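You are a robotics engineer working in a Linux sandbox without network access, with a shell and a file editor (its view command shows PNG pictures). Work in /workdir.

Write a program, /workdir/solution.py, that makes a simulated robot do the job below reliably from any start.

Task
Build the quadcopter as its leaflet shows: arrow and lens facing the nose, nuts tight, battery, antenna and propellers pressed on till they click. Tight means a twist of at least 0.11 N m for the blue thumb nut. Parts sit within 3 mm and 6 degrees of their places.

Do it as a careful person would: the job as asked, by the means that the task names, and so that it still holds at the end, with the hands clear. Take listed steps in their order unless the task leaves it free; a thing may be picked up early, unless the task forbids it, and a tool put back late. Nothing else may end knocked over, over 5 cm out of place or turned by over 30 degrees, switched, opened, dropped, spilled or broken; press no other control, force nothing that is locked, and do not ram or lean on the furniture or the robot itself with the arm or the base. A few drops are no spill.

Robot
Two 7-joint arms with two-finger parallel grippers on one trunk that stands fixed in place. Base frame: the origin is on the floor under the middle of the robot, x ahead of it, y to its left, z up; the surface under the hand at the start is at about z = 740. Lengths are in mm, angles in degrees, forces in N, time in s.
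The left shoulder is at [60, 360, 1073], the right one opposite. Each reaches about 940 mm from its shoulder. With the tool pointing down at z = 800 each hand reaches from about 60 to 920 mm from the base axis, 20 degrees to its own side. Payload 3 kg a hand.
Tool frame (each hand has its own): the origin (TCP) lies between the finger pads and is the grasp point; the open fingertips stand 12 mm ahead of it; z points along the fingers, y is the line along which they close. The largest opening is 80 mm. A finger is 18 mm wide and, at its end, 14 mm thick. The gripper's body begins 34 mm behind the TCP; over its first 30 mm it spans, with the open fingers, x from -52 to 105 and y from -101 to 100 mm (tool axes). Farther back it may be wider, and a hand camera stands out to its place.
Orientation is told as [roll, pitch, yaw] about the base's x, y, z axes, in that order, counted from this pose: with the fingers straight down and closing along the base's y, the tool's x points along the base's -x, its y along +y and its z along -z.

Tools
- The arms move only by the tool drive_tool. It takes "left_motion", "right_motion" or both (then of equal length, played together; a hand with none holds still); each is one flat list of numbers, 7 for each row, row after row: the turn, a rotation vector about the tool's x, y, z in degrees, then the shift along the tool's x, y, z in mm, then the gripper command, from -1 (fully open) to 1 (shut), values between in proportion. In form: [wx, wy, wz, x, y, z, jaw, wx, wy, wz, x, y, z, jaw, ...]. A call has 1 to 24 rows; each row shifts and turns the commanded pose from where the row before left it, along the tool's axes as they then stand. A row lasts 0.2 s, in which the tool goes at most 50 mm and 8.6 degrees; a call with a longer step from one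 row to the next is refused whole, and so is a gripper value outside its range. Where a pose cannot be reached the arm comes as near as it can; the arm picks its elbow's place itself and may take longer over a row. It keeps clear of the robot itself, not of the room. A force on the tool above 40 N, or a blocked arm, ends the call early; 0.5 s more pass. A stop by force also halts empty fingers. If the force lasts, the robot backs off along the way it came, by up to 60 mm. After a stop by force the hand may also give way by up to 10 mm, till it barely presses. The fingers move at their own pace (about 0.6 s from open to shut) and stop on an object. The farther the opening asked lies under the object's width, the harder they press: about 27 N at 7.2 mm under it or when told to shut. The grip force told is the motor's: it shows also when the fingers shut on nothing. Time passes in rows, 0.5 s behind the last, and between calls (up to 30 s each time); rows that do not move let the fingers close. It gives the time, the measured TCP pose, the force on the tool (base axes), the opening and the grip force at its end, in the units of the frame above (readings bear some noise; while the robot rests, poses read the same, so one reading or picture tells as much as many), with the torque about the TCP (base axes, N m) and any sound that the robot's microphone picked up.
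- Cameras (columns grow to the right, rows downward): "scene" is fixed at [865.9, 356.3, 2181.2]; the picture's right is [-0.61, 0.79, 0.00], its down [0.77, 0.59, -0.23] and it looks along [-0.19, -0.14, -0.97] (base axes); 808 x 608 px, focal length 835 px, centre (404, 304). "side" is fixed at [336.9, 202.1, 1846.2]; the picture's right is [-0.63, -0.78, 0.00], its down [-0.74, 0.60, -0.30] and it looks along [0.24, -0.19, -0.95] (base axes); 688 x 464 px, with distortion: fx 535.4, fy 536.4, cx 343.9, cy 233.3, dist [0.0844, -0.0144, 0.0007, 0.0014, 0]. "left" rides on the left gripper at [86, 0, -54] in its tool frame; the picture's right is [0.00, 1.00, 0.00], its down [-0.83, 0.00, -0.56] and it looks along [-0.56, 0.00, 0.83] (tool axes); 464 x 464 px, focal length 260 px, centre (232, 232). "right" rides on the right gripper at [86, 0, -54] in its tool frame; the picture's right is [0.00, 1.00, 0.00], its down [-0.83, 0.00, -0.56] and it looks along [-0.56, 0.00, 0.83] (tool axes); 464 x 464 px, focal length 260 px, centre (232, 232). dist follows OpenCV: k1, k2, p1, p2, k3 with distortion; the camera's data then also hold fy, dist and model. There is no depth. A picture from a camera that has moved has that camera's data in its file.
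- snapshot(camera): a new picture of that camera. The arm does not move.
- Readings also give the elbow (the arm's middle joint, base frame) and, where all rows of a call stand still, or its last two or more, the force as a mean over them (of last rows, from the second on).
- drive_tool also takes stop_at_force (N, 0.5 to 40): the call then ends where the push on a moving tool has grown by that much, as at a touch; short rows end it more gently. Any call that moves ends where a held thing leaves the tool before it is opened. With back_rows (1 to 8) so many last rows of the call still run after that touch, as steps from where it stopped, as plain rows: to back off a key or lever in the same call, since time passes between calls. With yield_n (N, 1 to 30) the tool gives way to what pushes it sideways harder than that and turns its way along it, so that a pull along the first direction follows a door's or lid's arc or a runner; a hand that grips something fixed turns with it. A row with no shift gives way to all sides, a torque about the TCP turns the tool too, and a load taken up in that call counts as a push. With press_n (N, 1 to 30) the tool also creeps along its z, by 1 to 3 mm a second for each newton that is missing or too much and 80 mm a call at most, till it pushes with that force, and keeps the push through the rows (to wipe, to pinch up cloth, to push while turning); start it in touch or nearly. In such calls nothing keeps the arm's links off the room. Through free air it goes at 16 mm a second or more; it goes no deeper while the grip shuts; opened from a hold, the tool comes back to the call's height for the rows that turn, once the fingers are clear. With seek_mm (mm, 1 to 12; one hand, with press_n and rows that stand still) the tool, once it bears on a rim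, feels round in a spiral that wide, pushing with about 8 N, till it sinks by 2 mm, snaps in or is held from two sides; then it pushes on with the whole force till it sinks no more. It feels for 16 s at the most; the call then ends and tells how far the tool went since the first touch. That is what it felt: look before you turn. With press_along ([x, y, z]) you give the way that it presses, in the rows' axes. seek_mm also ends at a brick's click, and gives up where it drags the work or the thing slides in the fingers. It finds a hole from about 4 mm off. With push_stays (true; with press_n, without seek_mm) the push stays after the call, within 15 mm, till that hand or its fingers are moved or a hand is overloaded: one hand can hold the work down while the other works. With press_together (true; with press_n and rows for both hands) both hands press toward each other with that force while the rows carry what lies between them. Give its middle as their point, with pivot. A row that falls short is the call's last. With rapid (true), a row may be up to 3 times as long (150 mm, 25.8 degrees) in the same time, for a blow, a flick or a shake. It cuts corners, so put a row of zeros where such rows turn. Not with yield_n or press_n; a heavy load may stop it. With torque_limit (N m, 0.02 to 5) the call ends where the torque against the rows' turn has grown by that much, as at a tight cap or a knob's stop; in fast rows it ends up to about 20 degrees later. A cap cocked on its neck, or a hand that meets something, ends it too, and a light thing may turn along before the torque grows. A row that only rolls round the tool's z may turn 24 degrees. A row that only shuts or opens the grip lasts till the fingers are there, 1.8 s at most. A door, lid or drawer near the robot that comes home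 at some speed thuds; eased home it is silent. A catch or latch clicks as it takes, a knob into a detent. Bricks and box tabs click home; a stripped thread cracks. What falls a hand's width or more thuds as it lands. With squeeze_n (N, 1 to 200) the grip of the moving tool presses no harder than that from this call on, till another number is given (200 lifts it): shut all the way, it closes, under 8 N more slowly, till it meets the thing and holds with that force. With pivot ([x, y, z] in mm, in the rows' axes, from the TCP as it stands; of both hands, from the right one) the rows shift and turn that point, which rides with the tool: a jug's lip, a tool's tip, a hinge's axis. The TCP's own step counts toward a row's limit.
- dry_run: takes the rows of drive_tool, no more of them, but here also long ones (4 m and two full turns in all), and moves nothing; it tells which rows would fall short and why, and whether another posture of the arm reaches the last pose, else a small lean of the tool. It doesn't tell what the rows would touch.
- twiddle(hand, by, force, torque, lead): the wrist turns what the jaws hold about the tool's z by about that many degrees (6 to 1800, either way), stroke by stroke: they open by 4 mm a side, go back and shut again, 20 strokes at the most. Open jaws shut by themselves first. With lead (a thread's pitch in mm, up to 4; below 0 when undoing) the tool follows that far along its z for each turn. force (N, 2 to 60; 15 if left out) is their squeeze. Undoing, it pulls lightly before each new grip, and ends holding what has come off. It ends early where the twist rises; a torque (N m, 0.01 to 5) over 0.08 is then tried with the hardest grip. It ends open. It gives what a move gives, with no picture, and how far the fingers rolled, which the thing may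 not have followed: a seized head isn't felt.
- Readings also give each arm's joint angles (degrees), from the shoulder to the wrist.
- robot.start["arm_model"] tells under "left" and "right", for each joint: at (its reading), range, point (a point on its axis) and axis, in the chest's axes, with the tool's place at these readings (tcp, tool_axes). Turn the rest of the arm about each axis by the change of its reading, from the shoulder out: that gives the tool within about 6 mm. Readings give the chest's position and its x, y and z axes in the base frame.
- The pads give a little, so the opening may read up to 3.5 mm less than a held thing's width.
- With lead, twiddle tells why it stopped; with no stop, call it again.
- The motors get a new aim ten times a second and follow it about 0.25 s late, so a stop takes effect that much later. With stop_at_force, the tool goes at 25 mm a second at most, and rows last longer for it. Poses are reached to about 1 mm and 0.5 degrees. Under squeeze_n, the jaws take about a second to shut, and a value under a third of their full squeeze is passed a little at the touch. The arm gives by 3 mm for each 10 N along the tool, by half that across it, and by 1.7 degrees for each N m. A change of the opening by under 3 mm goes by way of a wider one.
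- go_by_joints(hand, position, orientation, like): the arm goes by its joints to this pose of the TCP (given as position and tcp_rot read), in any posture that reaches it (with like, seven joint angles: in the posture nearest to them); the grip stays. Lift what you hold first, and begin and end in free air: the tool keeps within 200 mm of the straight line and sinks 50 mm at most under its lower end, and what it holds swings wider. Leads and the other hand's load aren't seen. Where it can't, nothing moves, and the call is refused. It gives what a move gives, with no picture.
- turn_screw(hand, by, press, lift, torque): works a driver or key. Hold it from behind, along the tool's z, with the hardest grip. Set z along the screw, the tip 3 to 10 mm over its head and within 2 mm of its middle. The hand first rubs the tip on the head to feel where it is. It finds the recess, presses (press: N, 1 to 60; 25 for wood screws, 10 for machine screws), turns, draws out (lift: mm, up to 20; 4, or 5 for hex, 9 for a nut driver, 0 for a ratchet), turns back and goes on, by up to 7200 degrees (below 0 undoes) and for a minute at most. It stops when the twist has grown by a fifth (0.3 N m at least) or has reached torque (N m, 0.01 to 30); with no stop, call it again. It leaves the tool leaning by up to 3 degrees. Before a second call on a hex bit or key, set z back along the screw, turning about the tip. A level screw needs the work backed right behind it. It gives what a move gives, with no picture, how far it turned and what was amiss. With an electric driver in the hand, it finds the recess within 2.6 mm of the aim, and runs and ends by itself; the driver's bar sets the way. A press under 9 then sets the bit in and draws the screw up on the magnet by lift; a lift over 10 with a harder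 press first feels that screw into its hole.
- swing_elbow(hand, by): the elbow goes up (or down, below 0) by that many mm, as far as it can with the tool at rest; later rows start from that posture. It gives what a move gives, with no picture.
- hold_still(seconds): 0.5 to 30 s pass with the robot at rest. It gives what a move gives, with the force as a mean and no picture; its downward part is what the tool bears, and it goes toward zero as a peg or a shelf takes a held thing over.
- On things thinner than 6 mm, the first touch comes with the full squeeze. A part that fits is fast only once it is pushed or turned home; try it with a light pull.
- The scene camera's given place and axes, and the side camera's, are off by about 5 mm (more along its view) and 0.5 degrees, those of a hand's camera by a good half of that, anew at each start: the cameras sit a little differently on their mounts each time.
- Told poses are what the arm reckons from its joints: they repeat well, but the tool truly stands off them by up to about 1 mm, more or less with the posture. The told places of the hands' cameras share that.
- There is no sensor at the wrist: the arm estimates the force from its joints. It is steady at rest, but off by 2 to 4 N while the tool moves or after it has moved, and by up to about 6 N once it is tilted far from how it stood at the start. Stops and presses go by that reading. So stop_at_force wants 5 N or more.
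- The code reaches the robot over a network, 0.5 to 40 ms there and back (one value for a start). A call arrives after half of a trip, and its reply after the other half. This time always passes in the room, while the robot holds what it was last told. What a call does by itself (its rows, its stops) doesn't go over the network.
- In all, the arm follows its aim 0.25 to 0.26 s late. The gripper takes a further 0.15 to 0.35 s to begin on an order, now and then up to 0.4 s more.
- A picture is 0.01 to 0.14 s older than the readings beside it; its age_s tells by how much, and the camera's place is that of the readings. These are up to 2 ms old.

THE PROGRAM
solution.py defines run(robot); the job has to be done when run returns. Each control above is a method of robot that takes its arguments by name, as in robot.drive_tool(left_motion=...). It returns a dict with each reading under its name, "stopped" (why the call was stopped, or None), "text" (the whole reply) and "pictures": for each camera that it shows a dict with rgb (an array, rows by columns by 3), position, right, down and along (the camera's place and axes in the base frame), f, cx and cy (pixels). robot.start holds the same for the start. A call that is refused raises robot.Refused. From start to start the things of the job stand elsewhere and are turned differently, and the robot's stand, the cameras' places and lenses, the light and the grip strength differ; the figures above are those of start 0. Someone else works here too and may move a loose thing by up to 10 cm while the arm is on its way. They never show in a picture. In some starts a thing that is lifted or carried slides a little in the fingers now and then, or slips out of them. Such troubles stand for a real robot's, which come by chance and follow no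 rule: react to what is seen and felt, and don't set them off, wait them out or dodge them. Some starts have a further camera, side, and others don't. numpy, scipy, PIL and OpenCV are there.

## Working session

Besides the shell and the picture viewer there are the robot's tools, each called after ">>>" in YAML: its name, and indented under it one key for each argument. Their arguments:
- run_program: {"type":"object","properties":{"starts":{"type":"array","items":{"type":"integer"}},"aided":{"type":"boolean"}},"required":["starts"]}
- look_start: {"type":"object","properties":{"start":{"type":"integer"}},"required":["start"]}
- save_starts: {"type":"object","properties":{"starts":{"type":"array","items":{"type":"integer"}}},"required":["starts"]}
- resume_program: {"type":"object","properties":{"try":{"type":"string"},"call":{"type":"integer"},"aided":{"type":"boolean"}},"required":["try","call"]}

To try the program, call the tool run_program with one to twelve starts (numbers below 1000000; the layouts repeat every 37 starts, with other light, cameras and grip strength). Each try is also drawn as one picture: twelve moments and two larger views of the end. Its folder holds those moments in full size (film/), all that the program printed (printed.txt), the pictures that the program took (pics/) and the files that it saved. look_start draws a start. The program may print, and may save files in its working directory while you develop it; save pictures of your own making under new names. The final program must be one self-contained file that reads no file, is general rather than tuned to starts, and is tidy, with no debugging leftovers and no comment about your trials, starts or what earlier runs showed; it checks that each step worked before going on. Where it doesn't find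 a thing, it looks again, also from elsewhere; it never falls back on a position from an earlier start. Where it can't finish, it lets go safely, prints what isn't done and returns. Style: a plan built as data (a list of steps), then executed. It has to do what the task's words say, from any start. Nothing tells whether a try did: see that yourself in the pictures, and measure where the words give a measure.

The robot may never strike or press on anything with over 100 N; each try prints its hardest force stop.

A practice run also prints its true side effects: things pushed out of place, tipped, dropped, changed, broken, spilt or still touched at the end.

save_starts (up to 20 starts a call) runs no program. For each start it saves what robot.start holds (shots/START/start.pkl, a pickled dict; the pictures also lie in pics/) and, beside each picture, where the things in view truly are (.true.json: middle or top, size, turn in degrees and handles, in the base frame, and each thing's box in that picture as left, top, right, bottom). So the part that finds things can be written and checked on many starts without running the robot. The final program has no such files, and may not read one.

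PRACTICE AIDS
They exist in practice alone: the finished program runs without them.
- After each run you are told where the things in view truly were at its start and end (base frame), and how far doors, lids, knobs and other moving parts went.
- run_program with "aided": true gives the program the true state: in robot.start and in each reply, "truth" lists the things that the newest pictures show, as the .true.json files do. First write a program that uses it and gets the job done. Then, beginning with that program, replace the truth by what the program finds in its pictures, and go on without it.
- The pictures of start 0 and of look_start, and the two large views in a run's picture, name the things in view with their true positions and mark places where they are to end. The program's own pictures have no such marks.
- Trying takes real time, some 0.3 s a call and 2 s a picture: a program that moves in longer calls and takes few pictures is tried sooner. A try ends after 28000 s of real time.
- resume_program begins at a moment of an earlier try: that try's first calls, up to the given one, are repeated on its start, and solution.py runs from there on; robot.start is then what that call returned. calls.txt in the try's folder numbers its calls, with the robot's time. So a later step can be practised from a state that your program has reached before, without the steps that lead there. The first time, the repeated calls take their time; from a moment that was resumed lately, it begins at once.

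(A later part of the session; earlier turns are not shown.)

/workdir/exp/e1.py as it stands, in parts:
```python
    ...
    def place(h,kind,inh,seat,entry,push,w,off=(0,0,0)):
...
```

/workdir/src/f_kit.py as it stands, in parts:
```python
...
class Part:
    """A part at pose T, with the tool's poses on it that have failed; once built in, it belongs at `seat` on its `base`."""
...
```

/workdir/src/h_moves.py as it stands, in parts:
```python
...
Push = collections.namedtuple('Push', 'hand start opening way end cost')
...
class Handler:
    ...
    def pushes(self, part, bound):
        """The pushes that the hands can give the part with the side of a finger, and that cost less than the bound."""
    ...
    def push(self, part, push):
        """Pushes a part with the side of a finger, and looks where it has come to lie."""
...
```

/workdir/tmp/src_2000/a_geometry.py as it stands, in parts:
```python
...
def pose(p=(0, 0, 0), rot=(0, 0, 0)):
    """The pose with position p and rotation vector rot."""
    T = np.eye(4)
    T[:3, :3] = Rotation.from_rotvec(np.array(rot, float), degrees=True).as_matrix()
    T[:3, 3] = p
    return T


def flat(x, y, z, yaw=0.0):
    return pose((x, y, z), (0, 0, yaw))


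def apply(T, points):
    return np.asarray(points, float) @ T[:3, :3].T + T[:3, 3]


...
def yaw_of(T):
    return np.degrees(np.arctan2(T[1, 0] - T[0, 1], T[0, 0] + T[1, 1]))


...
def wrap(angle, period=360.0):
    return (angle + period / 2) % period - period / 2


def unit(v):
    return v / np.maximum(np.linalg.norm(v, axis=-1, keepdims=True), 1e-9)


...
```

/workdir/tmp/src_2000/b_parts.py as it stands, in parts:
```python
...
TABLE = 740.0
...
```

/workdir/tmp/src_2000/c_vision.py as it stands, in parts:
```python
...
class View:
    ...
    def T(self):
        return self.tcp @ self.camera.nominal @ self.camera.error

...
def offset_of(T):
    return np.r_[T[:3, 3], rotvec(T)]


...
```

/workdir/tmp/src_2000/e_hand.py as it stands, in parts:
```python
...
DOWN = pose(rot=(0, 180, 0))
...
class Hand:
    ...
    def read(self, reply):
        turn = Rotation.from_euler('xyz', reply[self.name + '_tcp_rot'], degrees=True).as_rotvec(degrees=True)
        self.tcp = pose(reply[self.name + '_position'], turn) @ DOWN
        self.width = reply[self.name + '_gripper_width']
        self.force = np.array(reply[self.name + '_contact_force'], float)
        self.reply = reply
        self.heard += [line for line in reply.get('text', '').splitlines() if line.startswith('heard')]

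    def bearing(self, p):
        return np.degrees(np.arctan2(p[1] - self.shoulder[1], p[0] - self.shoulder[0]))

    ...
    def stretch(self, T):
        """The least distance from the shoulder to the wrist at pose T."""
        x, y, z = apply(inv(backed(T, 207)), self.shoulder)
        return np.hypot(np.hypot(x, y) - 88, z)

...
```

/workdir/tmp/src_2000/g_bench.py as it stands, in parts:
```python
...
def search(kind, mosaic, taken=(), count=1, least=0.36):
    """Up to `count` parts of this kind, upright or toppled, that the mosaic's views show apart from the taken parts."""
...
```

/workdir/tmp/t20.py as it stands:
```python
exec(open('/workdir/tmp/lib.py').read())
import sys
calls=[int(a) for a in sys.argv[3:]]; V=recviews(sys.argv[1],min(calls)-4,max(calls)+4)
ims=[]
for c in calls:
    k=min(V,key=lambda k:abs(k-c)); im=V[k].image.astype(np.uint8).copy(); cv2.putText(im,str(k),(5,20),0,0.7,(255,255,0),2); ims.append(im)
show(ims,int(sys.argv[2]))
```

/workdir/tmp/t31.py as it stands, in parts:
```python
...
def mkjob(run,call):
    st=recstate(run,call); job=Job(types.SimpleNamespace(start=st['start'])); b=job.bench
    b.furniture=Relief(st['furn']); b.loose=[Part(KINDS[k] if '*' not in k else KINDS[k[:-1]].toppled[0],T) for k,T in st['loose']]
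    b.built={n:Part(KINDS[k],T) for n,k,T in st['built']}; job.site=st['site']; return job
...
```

```bash
cd /workdir; for s in 3 4 5 11 14 25; do echo == $s; grep  "push\|RESULT\|SETB\|Trace\|END\|Error" runs/036_start$s/log.txt | cut -c1-190; done; echo; grep -A30 "STEP shift battery" runs/036_start25/log.txt | cut -c1-170| head -40
```

```text
== 3
[39 54s] push green propeller right [ 698.79 -233.96 754.5 0. -0. 70. ] 80 [ 20.08 -28.67 0. ] [-0.74 0.32 0. 0. 0. 43.89] 11.69
[47 99s] pushed [ 19.93 -28.16 -0.61] [-0.5 -0.9 -0.5] None
[50 104s] RESULT [-20.85 -1.99 0.12 0.02 0.05 14.66]
[50 104s] push green propeller right [ 753.33 -271.58 754.5 0. -0. 80. ] 0 [ 24.75 -24.75 0. ] [-0.58 0.36 0. 0. 0. 41.71] 12.14
[57 126s] pushed [ 25.13 -24.97 0.49] [ 0.1 1.5 -1.2] None
[60 132s] RESULT [ -18.63 -2.84 -0.32 0.19 0.05 -161.06]
[60 132s] push green propeller right [ 776.69 -234.47 755.5 7.85 -13.6 59.64] 80 [ 8.45 -18.13 0. ] [ 0.05 -0.56 0. 0. 0. 22.4 ] 24.48
[67 157s] pushed [ 8.1 -18.65 -0.38] [ 2.3 -0.4 -1.8] None
[70 162s] RESULT [ 1.34 1.85 -1.37 -0.02 -0.1 28.61]
[87 193s] END 86.74 332.92
== 4
[56 104s] push canopy left [ 826.63 385.6 755.24 42.78 19.95 -124.23] 80 [ 38.3 -32.14 0. ] [-17.81 13.44 0. 0. 0. 42.87] 19.96
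[64 144s] SETBACK the canopy is not where it was
[100 201s] push orange propeller right [ 816.78 -437.89 754.5 -0. -0. -120. ] 80 [ 8.45 -18.13 0. ] [ 0.11 -1.29 0. 0. 0. -31.71] 24.36
[108 224s] pushed [ 7.4 -17.39 0.4 ] [-1.5 0.7 0.5] None
[111 232s] RESULT [ 2.87 -1.9 -0.52 -0.06 -0.09 147.47]
[128 301s] push green propeller right [ 661.87 -507.34 755.58 -33.87 15.79 126.41] 80 [19.41 72.44 0. ] [ 4.6 56.71 0. 0. 0. 78.19] 6.71
[135 330s] pushed [10.76 43.07 0.13] [-1. -0.1 1.9] stopped in row 13 (right hand): the force on the tool changed by as much as was asked; the commanded pose now lies on the row's line, as f
[138 338s] RESULT [ 21.14 30.49 -0.43 0.13 0.05 168.26]
[192 416s] END 98.52 571.27
== 5
[73 122s] push orange propeller right [ 785.18 -140.37 755.24 52.36 9.23 -152.07] 80 [-40.96 28.68 0. ] [ 24.93 16.67 0. 0. 0. -76.88] 9.32
[82 162s] pushed [-18.58 13.1 0.32] [-1.9 1.6 1.4] stopped in row 8 (right hand): the force on the tool changed by as much as was asked; the commanded pose now lies on the row's line, as far
[86 172s] RESULT [ 7.8 11.95 -0.45 0.02 -0.03 -18.13]
[86 172s] push orange propeller right [ 770.53 -132.67 754.5 0. -0. 20. ] 80 [-28.67 20.08 0. ] [ 10.7 14.85 0. 0. 0. -62.86] 7.03
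[93 197s] pushed [-28.44 20.05 -0.05] [-0.4 0.9 -0.5] None
[96 201s] RESULT [ 8.67 15.65 -0.52 -0.01 0.12 -41.25]
[165 398s] END 93.70 560.35
== 11
[75 129s] push flight controller left [ 912.47 440.75 754.73 65.31 5.71 -157.68] 80 [-24.75 24.75 0. ] [ 1.46 18.3 0. 0. 0. -28.73] 18.21
[84 159s] pushed [-25.07 24.97 -0.18] [ 1.4 -2.8 -0.3] None
[88 170s] RESULT [ 6.36 18.86 -0.35 0.01 0.01 -19.04]
[149 255s] END 60.90 396.58
== 14
[91 148s] push green propeller right [ 840.42 -165.69 755.5 6.54 -14.03 49.71] 80 [ 12.94 -48.3 0. ] [-0.99 0.49 0. 0. 0. 58.47] 24.32
[99 169s] pushed [ 12.79 -48.24 0.07] [-1.2 0.9 1. ] None
[102 175s] RESULT [-30.72 -6.16 -0.15 0.03 -0.02 26.95]
[102 175s] SETBACK the green propeller is out of reach
[102 175s] SETBACK the green propeller is out of reach
[102 175s] SETBACK the green propeller is out of reach
[102 175s] push flight controller left [902.62 328.94 755.58 -10.47 -28.76 -39.07] 80 [-33.81 -9.06 0. ] [15.33 -0.97 0. 0. 0. 31.65] 22.55
[110 215s] pushed [-33.61 -9.32 0.03] [0.3 1.6 1.6] None
[113 220s] RESULT [14.52 1.22 0.09 -0.07 0.04 19.75]
[131 249s] END 77.23 392.45
== 25
[58 107s] SETBACK the silver arm did not stay where it was laid
[76 130s] SETBACK the silver arm did not stay where it was laid
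[82 139s] SETBACK a finger came down on something beside the silver arm
[99 164s] push battery right [ 840.45 -302.38 755.5 9.16 -13.08 69.58] 80 [18.79 -6.84 0. ] [-0.43 -0.9 0. 0. 0. -1.63] 62.14
[107 182s] pushed [17.84 -6.69 0.67] [-0.7 0.6 0.3] None
[110 188s] RESULT [-1.3 -2.09 -0.32 0.15 -0.04 -1.93]
[118 209s] SETBACK a finger came down on something beside the battery
[125 220s] SETBACK a finger came down on something beside the battery
[132 230s] SETBACK a finger came down on something beside the battery
[132 230s] END 61.26 357.84

[99 164s] STEP shift battery [ 933.72 -316.14]
[99 164s] push battery right [ 840.45 -302.38 755.5 9.16 -13.08 69.58] 80 [18.79 -6.84 0. ] [-0.43 -0.9 0. 0. 0. -1.63] 62.14
[102 175s] sight battery [ 0.72 0.76 -0.03 -0.08 0.01 0.54] 0.80 0.80
[104 177s] sight battery [-0.04 0.21 0.34 -0.07 0.03 -0.06] 0.85 0.93
[106 180s] down [ 0.17 -0.08 -0.84 -0.01 0.13 -0.09] [-1.1 -0.4 0.3] None
[107 182s] pushed [17.84 -6.69 0.67] [-0.7 0.6 0.3] None
[110 188s] search battery True 1 [(0.7, array([ 935., -316.])), (0.19, array([ 900., -285.]))]
[110 188s] RESULT [-1.3 -2.09 -0.32 0.15 -0.04 -1.93]
[110 188s] shift battery right [ 1.46 5.46 16.23 -29.36 38.26 70.88] -15.00 32.51
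[113 203s] sight battery [0.46 0.8 0.16 0. 0.01 0.14] 0.80 0.80
[115 204s] sight battery [0.15 0.02 0.19 0.01 0. 0.04] 0.83 0.88
[117 207s] down [ -0.7 -2.9 -16.29 -0.57 -0.3 0.2 ] [-0.3 -0.6 0.2] None
[118 209s] SETBACK a finger came down on something beside the battery
[118 209s] shift battery right [ 1.46 5.46 16.23 -29.36 38.26 70.88] -15.00 35.21
[120 214s] sight battery [-0.24 -0.33 -0.16 -0.03 -0. -0.05] 0.79 0.79
[122 216s] sight battery [ 0.37 0.24 0.45 -0.01 -0. -0.02] 0.82 0.87
[124 218s] down [ -0.2 -2.33 -16.54 -0.31 -0.14 0.42] [ 0.5 -0.8 0. ] None
[125 220s] SETBACK a finger came down on something beside the battery
[125 220s] shift battery right [ 1.46 5.46 16.23 -29.36 38.26 70.88] -15.00 38.13
[127 224s] sight battery [-0.34 0.01 -0.45 0.03 0. 0.06] 0.79 0.79
[129 226s] sight battery [ 0.21 0.03 0.14 0.01 0.01 -0.02] 0.83 0.89
[131 229s] down [ -0.25 -2.33 -16.46 -0.67 -0.21 0.11] [-0.7 -0.3 1.1] None
[132 230s] SETBACK a finger came down on something beside the battery
[132 230s] SAVED battery
[132 230s] END 61.26 357.84
```

```bash
cd /workdir; sed -n '/STEP shift red arm/,/STEP shift canopy/p' runs/036_start25/log.txt | cut -c1-190 | head -50;  sed -n '/STEP shift silver arm/,/STEP shift canopy/p' runs/036_start25/log.txt | cut -c1-190 | head -40
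```

```text
[39 54s] STEP shift silver arm [798.13 379.26]
[39 54s] shift silver arm left [-3.61 0. 15.07 0. 10. 0. ] 0.00 5.62
[41 84s] sight silver arm [-0.18 1.5 0.22 -0.01 -0.01 0.25] 0.74 0.73
[43 85s] sight silver arm [ 0.06 0.3 -0.08 -0.04 -0.03 -0.09] 0.67 0.65
[45 89s] down [ 0.16 -0.44 0.55 0.16 0.34 -0.11] [0.3 0. 1. ] None
[46 90s] shut 14.00 14.50 [0.1 0.2 0.5]
[47 90s] held [ 0.08 -0.12 0.06 -0.31 -0.13 -0.04] 0.62 [-4.01 -0.39 14.9 0.16 10.47 0.19]
[48 92s] place silver arm (3.93 [660. 100. 740. 0. 0. 60.] [658.33 96.33 754.9 -5.34 9.58 60.02]) 11
[50 95s] load [ 0.04 0.02 -0.07 0.09 -0.01 -0.01] 0.85 0.09 317
[56 103s] sight silver arm [ 0.83 -0.24 0.06 -0. -0.01 1.83] 0.08 0.08
[58 107s] search silver arm True 1 [(0.54, array([689., 176.])), (0.15, array([664., 133.]))]
[58 107s] SETBACK the silver arm did not stay where it was laid
[58 107s] shift silver arm left [ -5. -0. 14.3 0. -0. 180. ] 0.00 0.76
[60 111s] sight silver arm [ 0.04 0.21 0.03 0.02 0.01 -0.05] 0.62 0.62
[62 113s] sight silver arm [ 0.03 -0.34 -0.09 0.06 0. 0.08] 0.61 0.64
[64 116s] down [ 0.12 -0.18 -0.26 -0.18 -0.19 0.21] [1.4 0.1 0.3] None
[65 118s] shut 14.00 14.50 [1.5 0.1 0.5]
[66 118s] held [ 0.12 -0.2 0.12 0.32 -0.33 -0.04] 0.71 [ -4.91 0.45 14.56 0.82 0.8 179.83]
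[67 119s] place silver arm (2.53 [660. 100. 740. 0. 0. 60.] [ 657.16 95.98 754.56 -0.24 -0.85 -120.16]) 3
[69 121s] load [-0.02 0.01 -0.01 0.02 0.01 -0.09] 0.88 0.28 459
[74 126s] sight silver arm [-2.01 2.01 0.17 0.01 -0.01 -0.95] 0.29 0.29
[76 130s] search silver arm True 1 [(0.5, array([648., 106.])), (0.19, array([630., 87.]))]
[76 130s] SETBACK the silver arm did not stay where it was laid
[76 130s] shift silver arm left [ -5. -0. 14.3 0. -0. 180. ] 0.00 0.44
[78 134s] sight silver arm [ 0.28 -0.39 0.19 0.03 0.01 -0.13] 0.63 0.63
[80 136s] sight silver arm [-0.02 -0.06 -0.12 0.02 -0.01 0.06] 0.65 0.67
[81 138s] down [ 0.17 -0.51 -17.32 0.05 -0. -0.39] [1. 0.6 0.6] stopped in row 4 (left hand): the force on the tool changed by as much as was asked; the commanded pose now lies on the row's 
[82 139s] SETBACK a finger came down on something beside the silver arm
[82 139s] SAVED silver arm
[82 139s] STEP shift canopy [829.49 264.54]
```

```bash
cd /workdir; python tmp/t20.py 036_start25 4 47 50 56 58 66 69 74 76; sed -n 48,57p runs/036_start25/calls.txt
```

```text
48 91.5 s drive_tool
49 95.2 s drive_tool
50 95.2 s snapshot
51 96.5 s drive_tool
52 98.7 s drive_tool
53 100.7 s drive_tool
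54 101.8 s drive_tool
55 103.3 s drive_tool
56 103.4 s snapshot
57 107.2 s drive_tool
```

View /workdir/tmp/sheet.png

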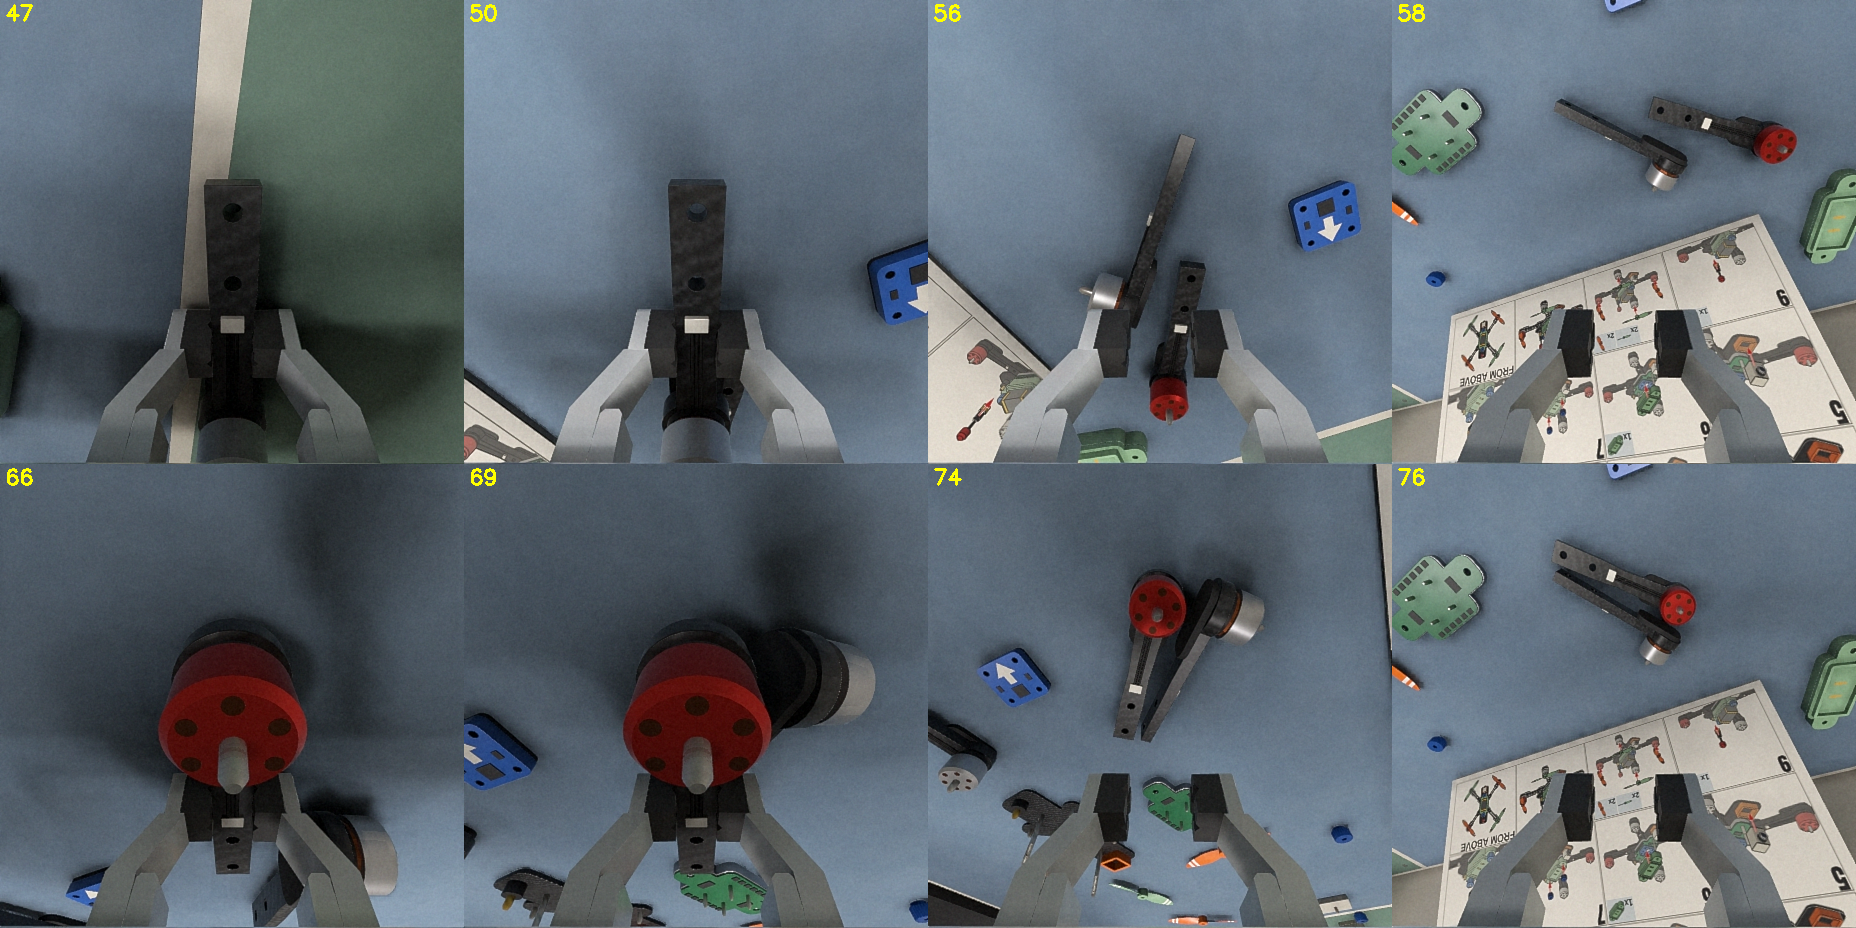

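```bash
cd /workdir
cat > tmp/t37.py <<'E'
exec(open('/workdir/tmp/t31.py').read())
import re
def pushed2(part, pushes, k, extra, mu):
    plane, shape = np.array([1, 1j, 0]), part.kind.shape
    normals, foot = (shape.left + shape.right) @ plane, shape.points[shape.points[:, 2] < 1] @ plane
    rim = np.flatnonzero((np.abs(normals) > 0.5) & (shape.points[:, 2] < 10))
    rim, middle, spread = rim[::len(rim) // 200 + 1], foot.mean(), k * foot.var()+extra**2
    tips, sides, ways = (np.array([(apply(push.start, (0, 0, 8)), push.start[:3, 1], unit(push.way)) for push in pushes]) @ plane).T
    fingers = np.array([[push.opening / 2 + 7] for push in pushes])
    turns = np.full(len(pushes), part.T[:3, 0] @ plane)
    places = part.T[:3, 3] @ plane + turns * middle
    for gone in np.arange(0, np.linalg.norm(pushes[0].way), 2):
        arms = np.outer(turns, shape.points[rim] @ plane - middle)
        seen = (arms + (places - tips - gone * ways)[:, None]) / sides[:, None]
        touch = (np.abs(seen.imag) < 9) & (np.abs(np.abs(seen.real) - fingers) < 7)
        arm = (arms * touch).sum(1) / np.maximum(touch.sum(1), 1)
        normal = -np.exp(1j * np.angle(turns * (touch @ normals[rim])))
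        stick = ways - 1j*arm*(ways*arm.conj()).imag/(spread+np.abs(arm)**2)
        force = normal*np.exp(1j*np.clip(np.angle(stick/normal),-mu,mu))
        spin = (force * arm.conj()).imag / spread
        size = 2.1 * touch.any(1) * np.maximum((ways / normal).real, 0) / np.maximum(((force + 1j * spin * arm) / normal).real, 0.5)
        places, turns = places + size * force, turns * np.exp(1j * size * spin)
    return [flat(place.real, place.imag, TABLE, np.angle(turn, deg=True)) for place, turn in zip(places - turns * middle, turns)]
D=[]
for s in (3,4,5,11,14):
    job=mkjob(f'036_start{s}',39); arr=lambda t:np.array(t.split(),float)
    for l in open(f'runs/036_start{s}/log.txt'):
        m=re.search(r'STEP shift (.*) \[(.*)\]',l)
        if m: p=min(job.bench.loose,key=lambda p:np.linalg.norm(p.T[:2,3]-arr(m[2])))
        m=re.search(r'\] push .* (left|right) \[(.*?)\] (\d+) \[(.*?)\]',l)
        if m: o=arr(m[2]); G=pose(o[:3],o[3:])@DOWN; op=int(m[3])
        m=re.search(r'\] pushed \[(.*?)\]',l)
        if m: way=arr(m[1])*(1,1,0)
        m=re.search(r'RESULT \[(.*?)\]',l)
        if m: o=arr(m[1]); D.append((Part(p.kind,p.T),Push(None,G,op,way,None,0),o)); p.T=p.T@flat(*o[:2],0,o[5])
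print(np.array([[*o[:2],wrap(o[5],180)] for _,_,o in D]).round().T)
R=[]
for k,extra,mu in itertools.product((0.6,1,2),(0,10,20,30),(0.4,0.7,1,1.3)):
    P=np.array([offset_of(inv(p.T)@pushed2(p,[q],k,extra,mu)[0])[[0,1,5]] for p,q,o in D]); E=P-np.array([[*o[:2],wrap(o[5],180)] for _,_,o in D]); R.append((np.abs(E).mean(),k,extra,mu,P))
R.sort(key=lambda r:r[0]); print([(round(r[0],1),*r[1:4]) for r in R[:8]]); print(R[0][4].round().T)
job=mkjob('036_start25',99); p=[p for p in job.bench.loose if p.kind.name=='battery'][0]; h=job.hands[1]
G=p.T@pose([1.46,5.46,16.23],[-29.36,38.26,70.88])@DOWN; print(h.stretch(G),h.spin(G),G[:3,2],yaw_of(G@DOWN),h.bearing(G[:3,3]))
E
python tmp/t37.py
```

```text
[[-21. -19.   1.   3.  21.   8.   9.   6. -31.  15.]
 [ -2.  -3.   2.  -2.  30.  12.  16.  19.  -6.   1.]
 [ 15.  19.  29. -33. -12. -18. -41. -19.  27.  20.]]
[(np.float64(6.1), 2, 0, 0.7), (np.float64(6.4), 2, 0, 1), (np.float64(6.4), 1, 10, 0.7), (np.float64(6.5), 2, 0, 1.3), (np.float64(6.5), 2, 10, 1.3), (np.float64(6.5), 0.6, 10, 0.7), (np.float64(6.5), 2, 10, 1), (np.float64(6.6), 1, 10, 1.3)]
[[-10.   0.   2.   1.   7.   7.  10.  -4. -29.  20.]
 [  0.   0.  -2.  -3.  34.   7.  18.  21.  -4.  -9.]
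 [ 10.  -0.  26. -24.  24. -10. -42. -21.  27.  21.]]
709.85437608068 168.1752692117451 [ 0.57  0.41 -0.71] -144.15368464075993 2.6710461474949345
```

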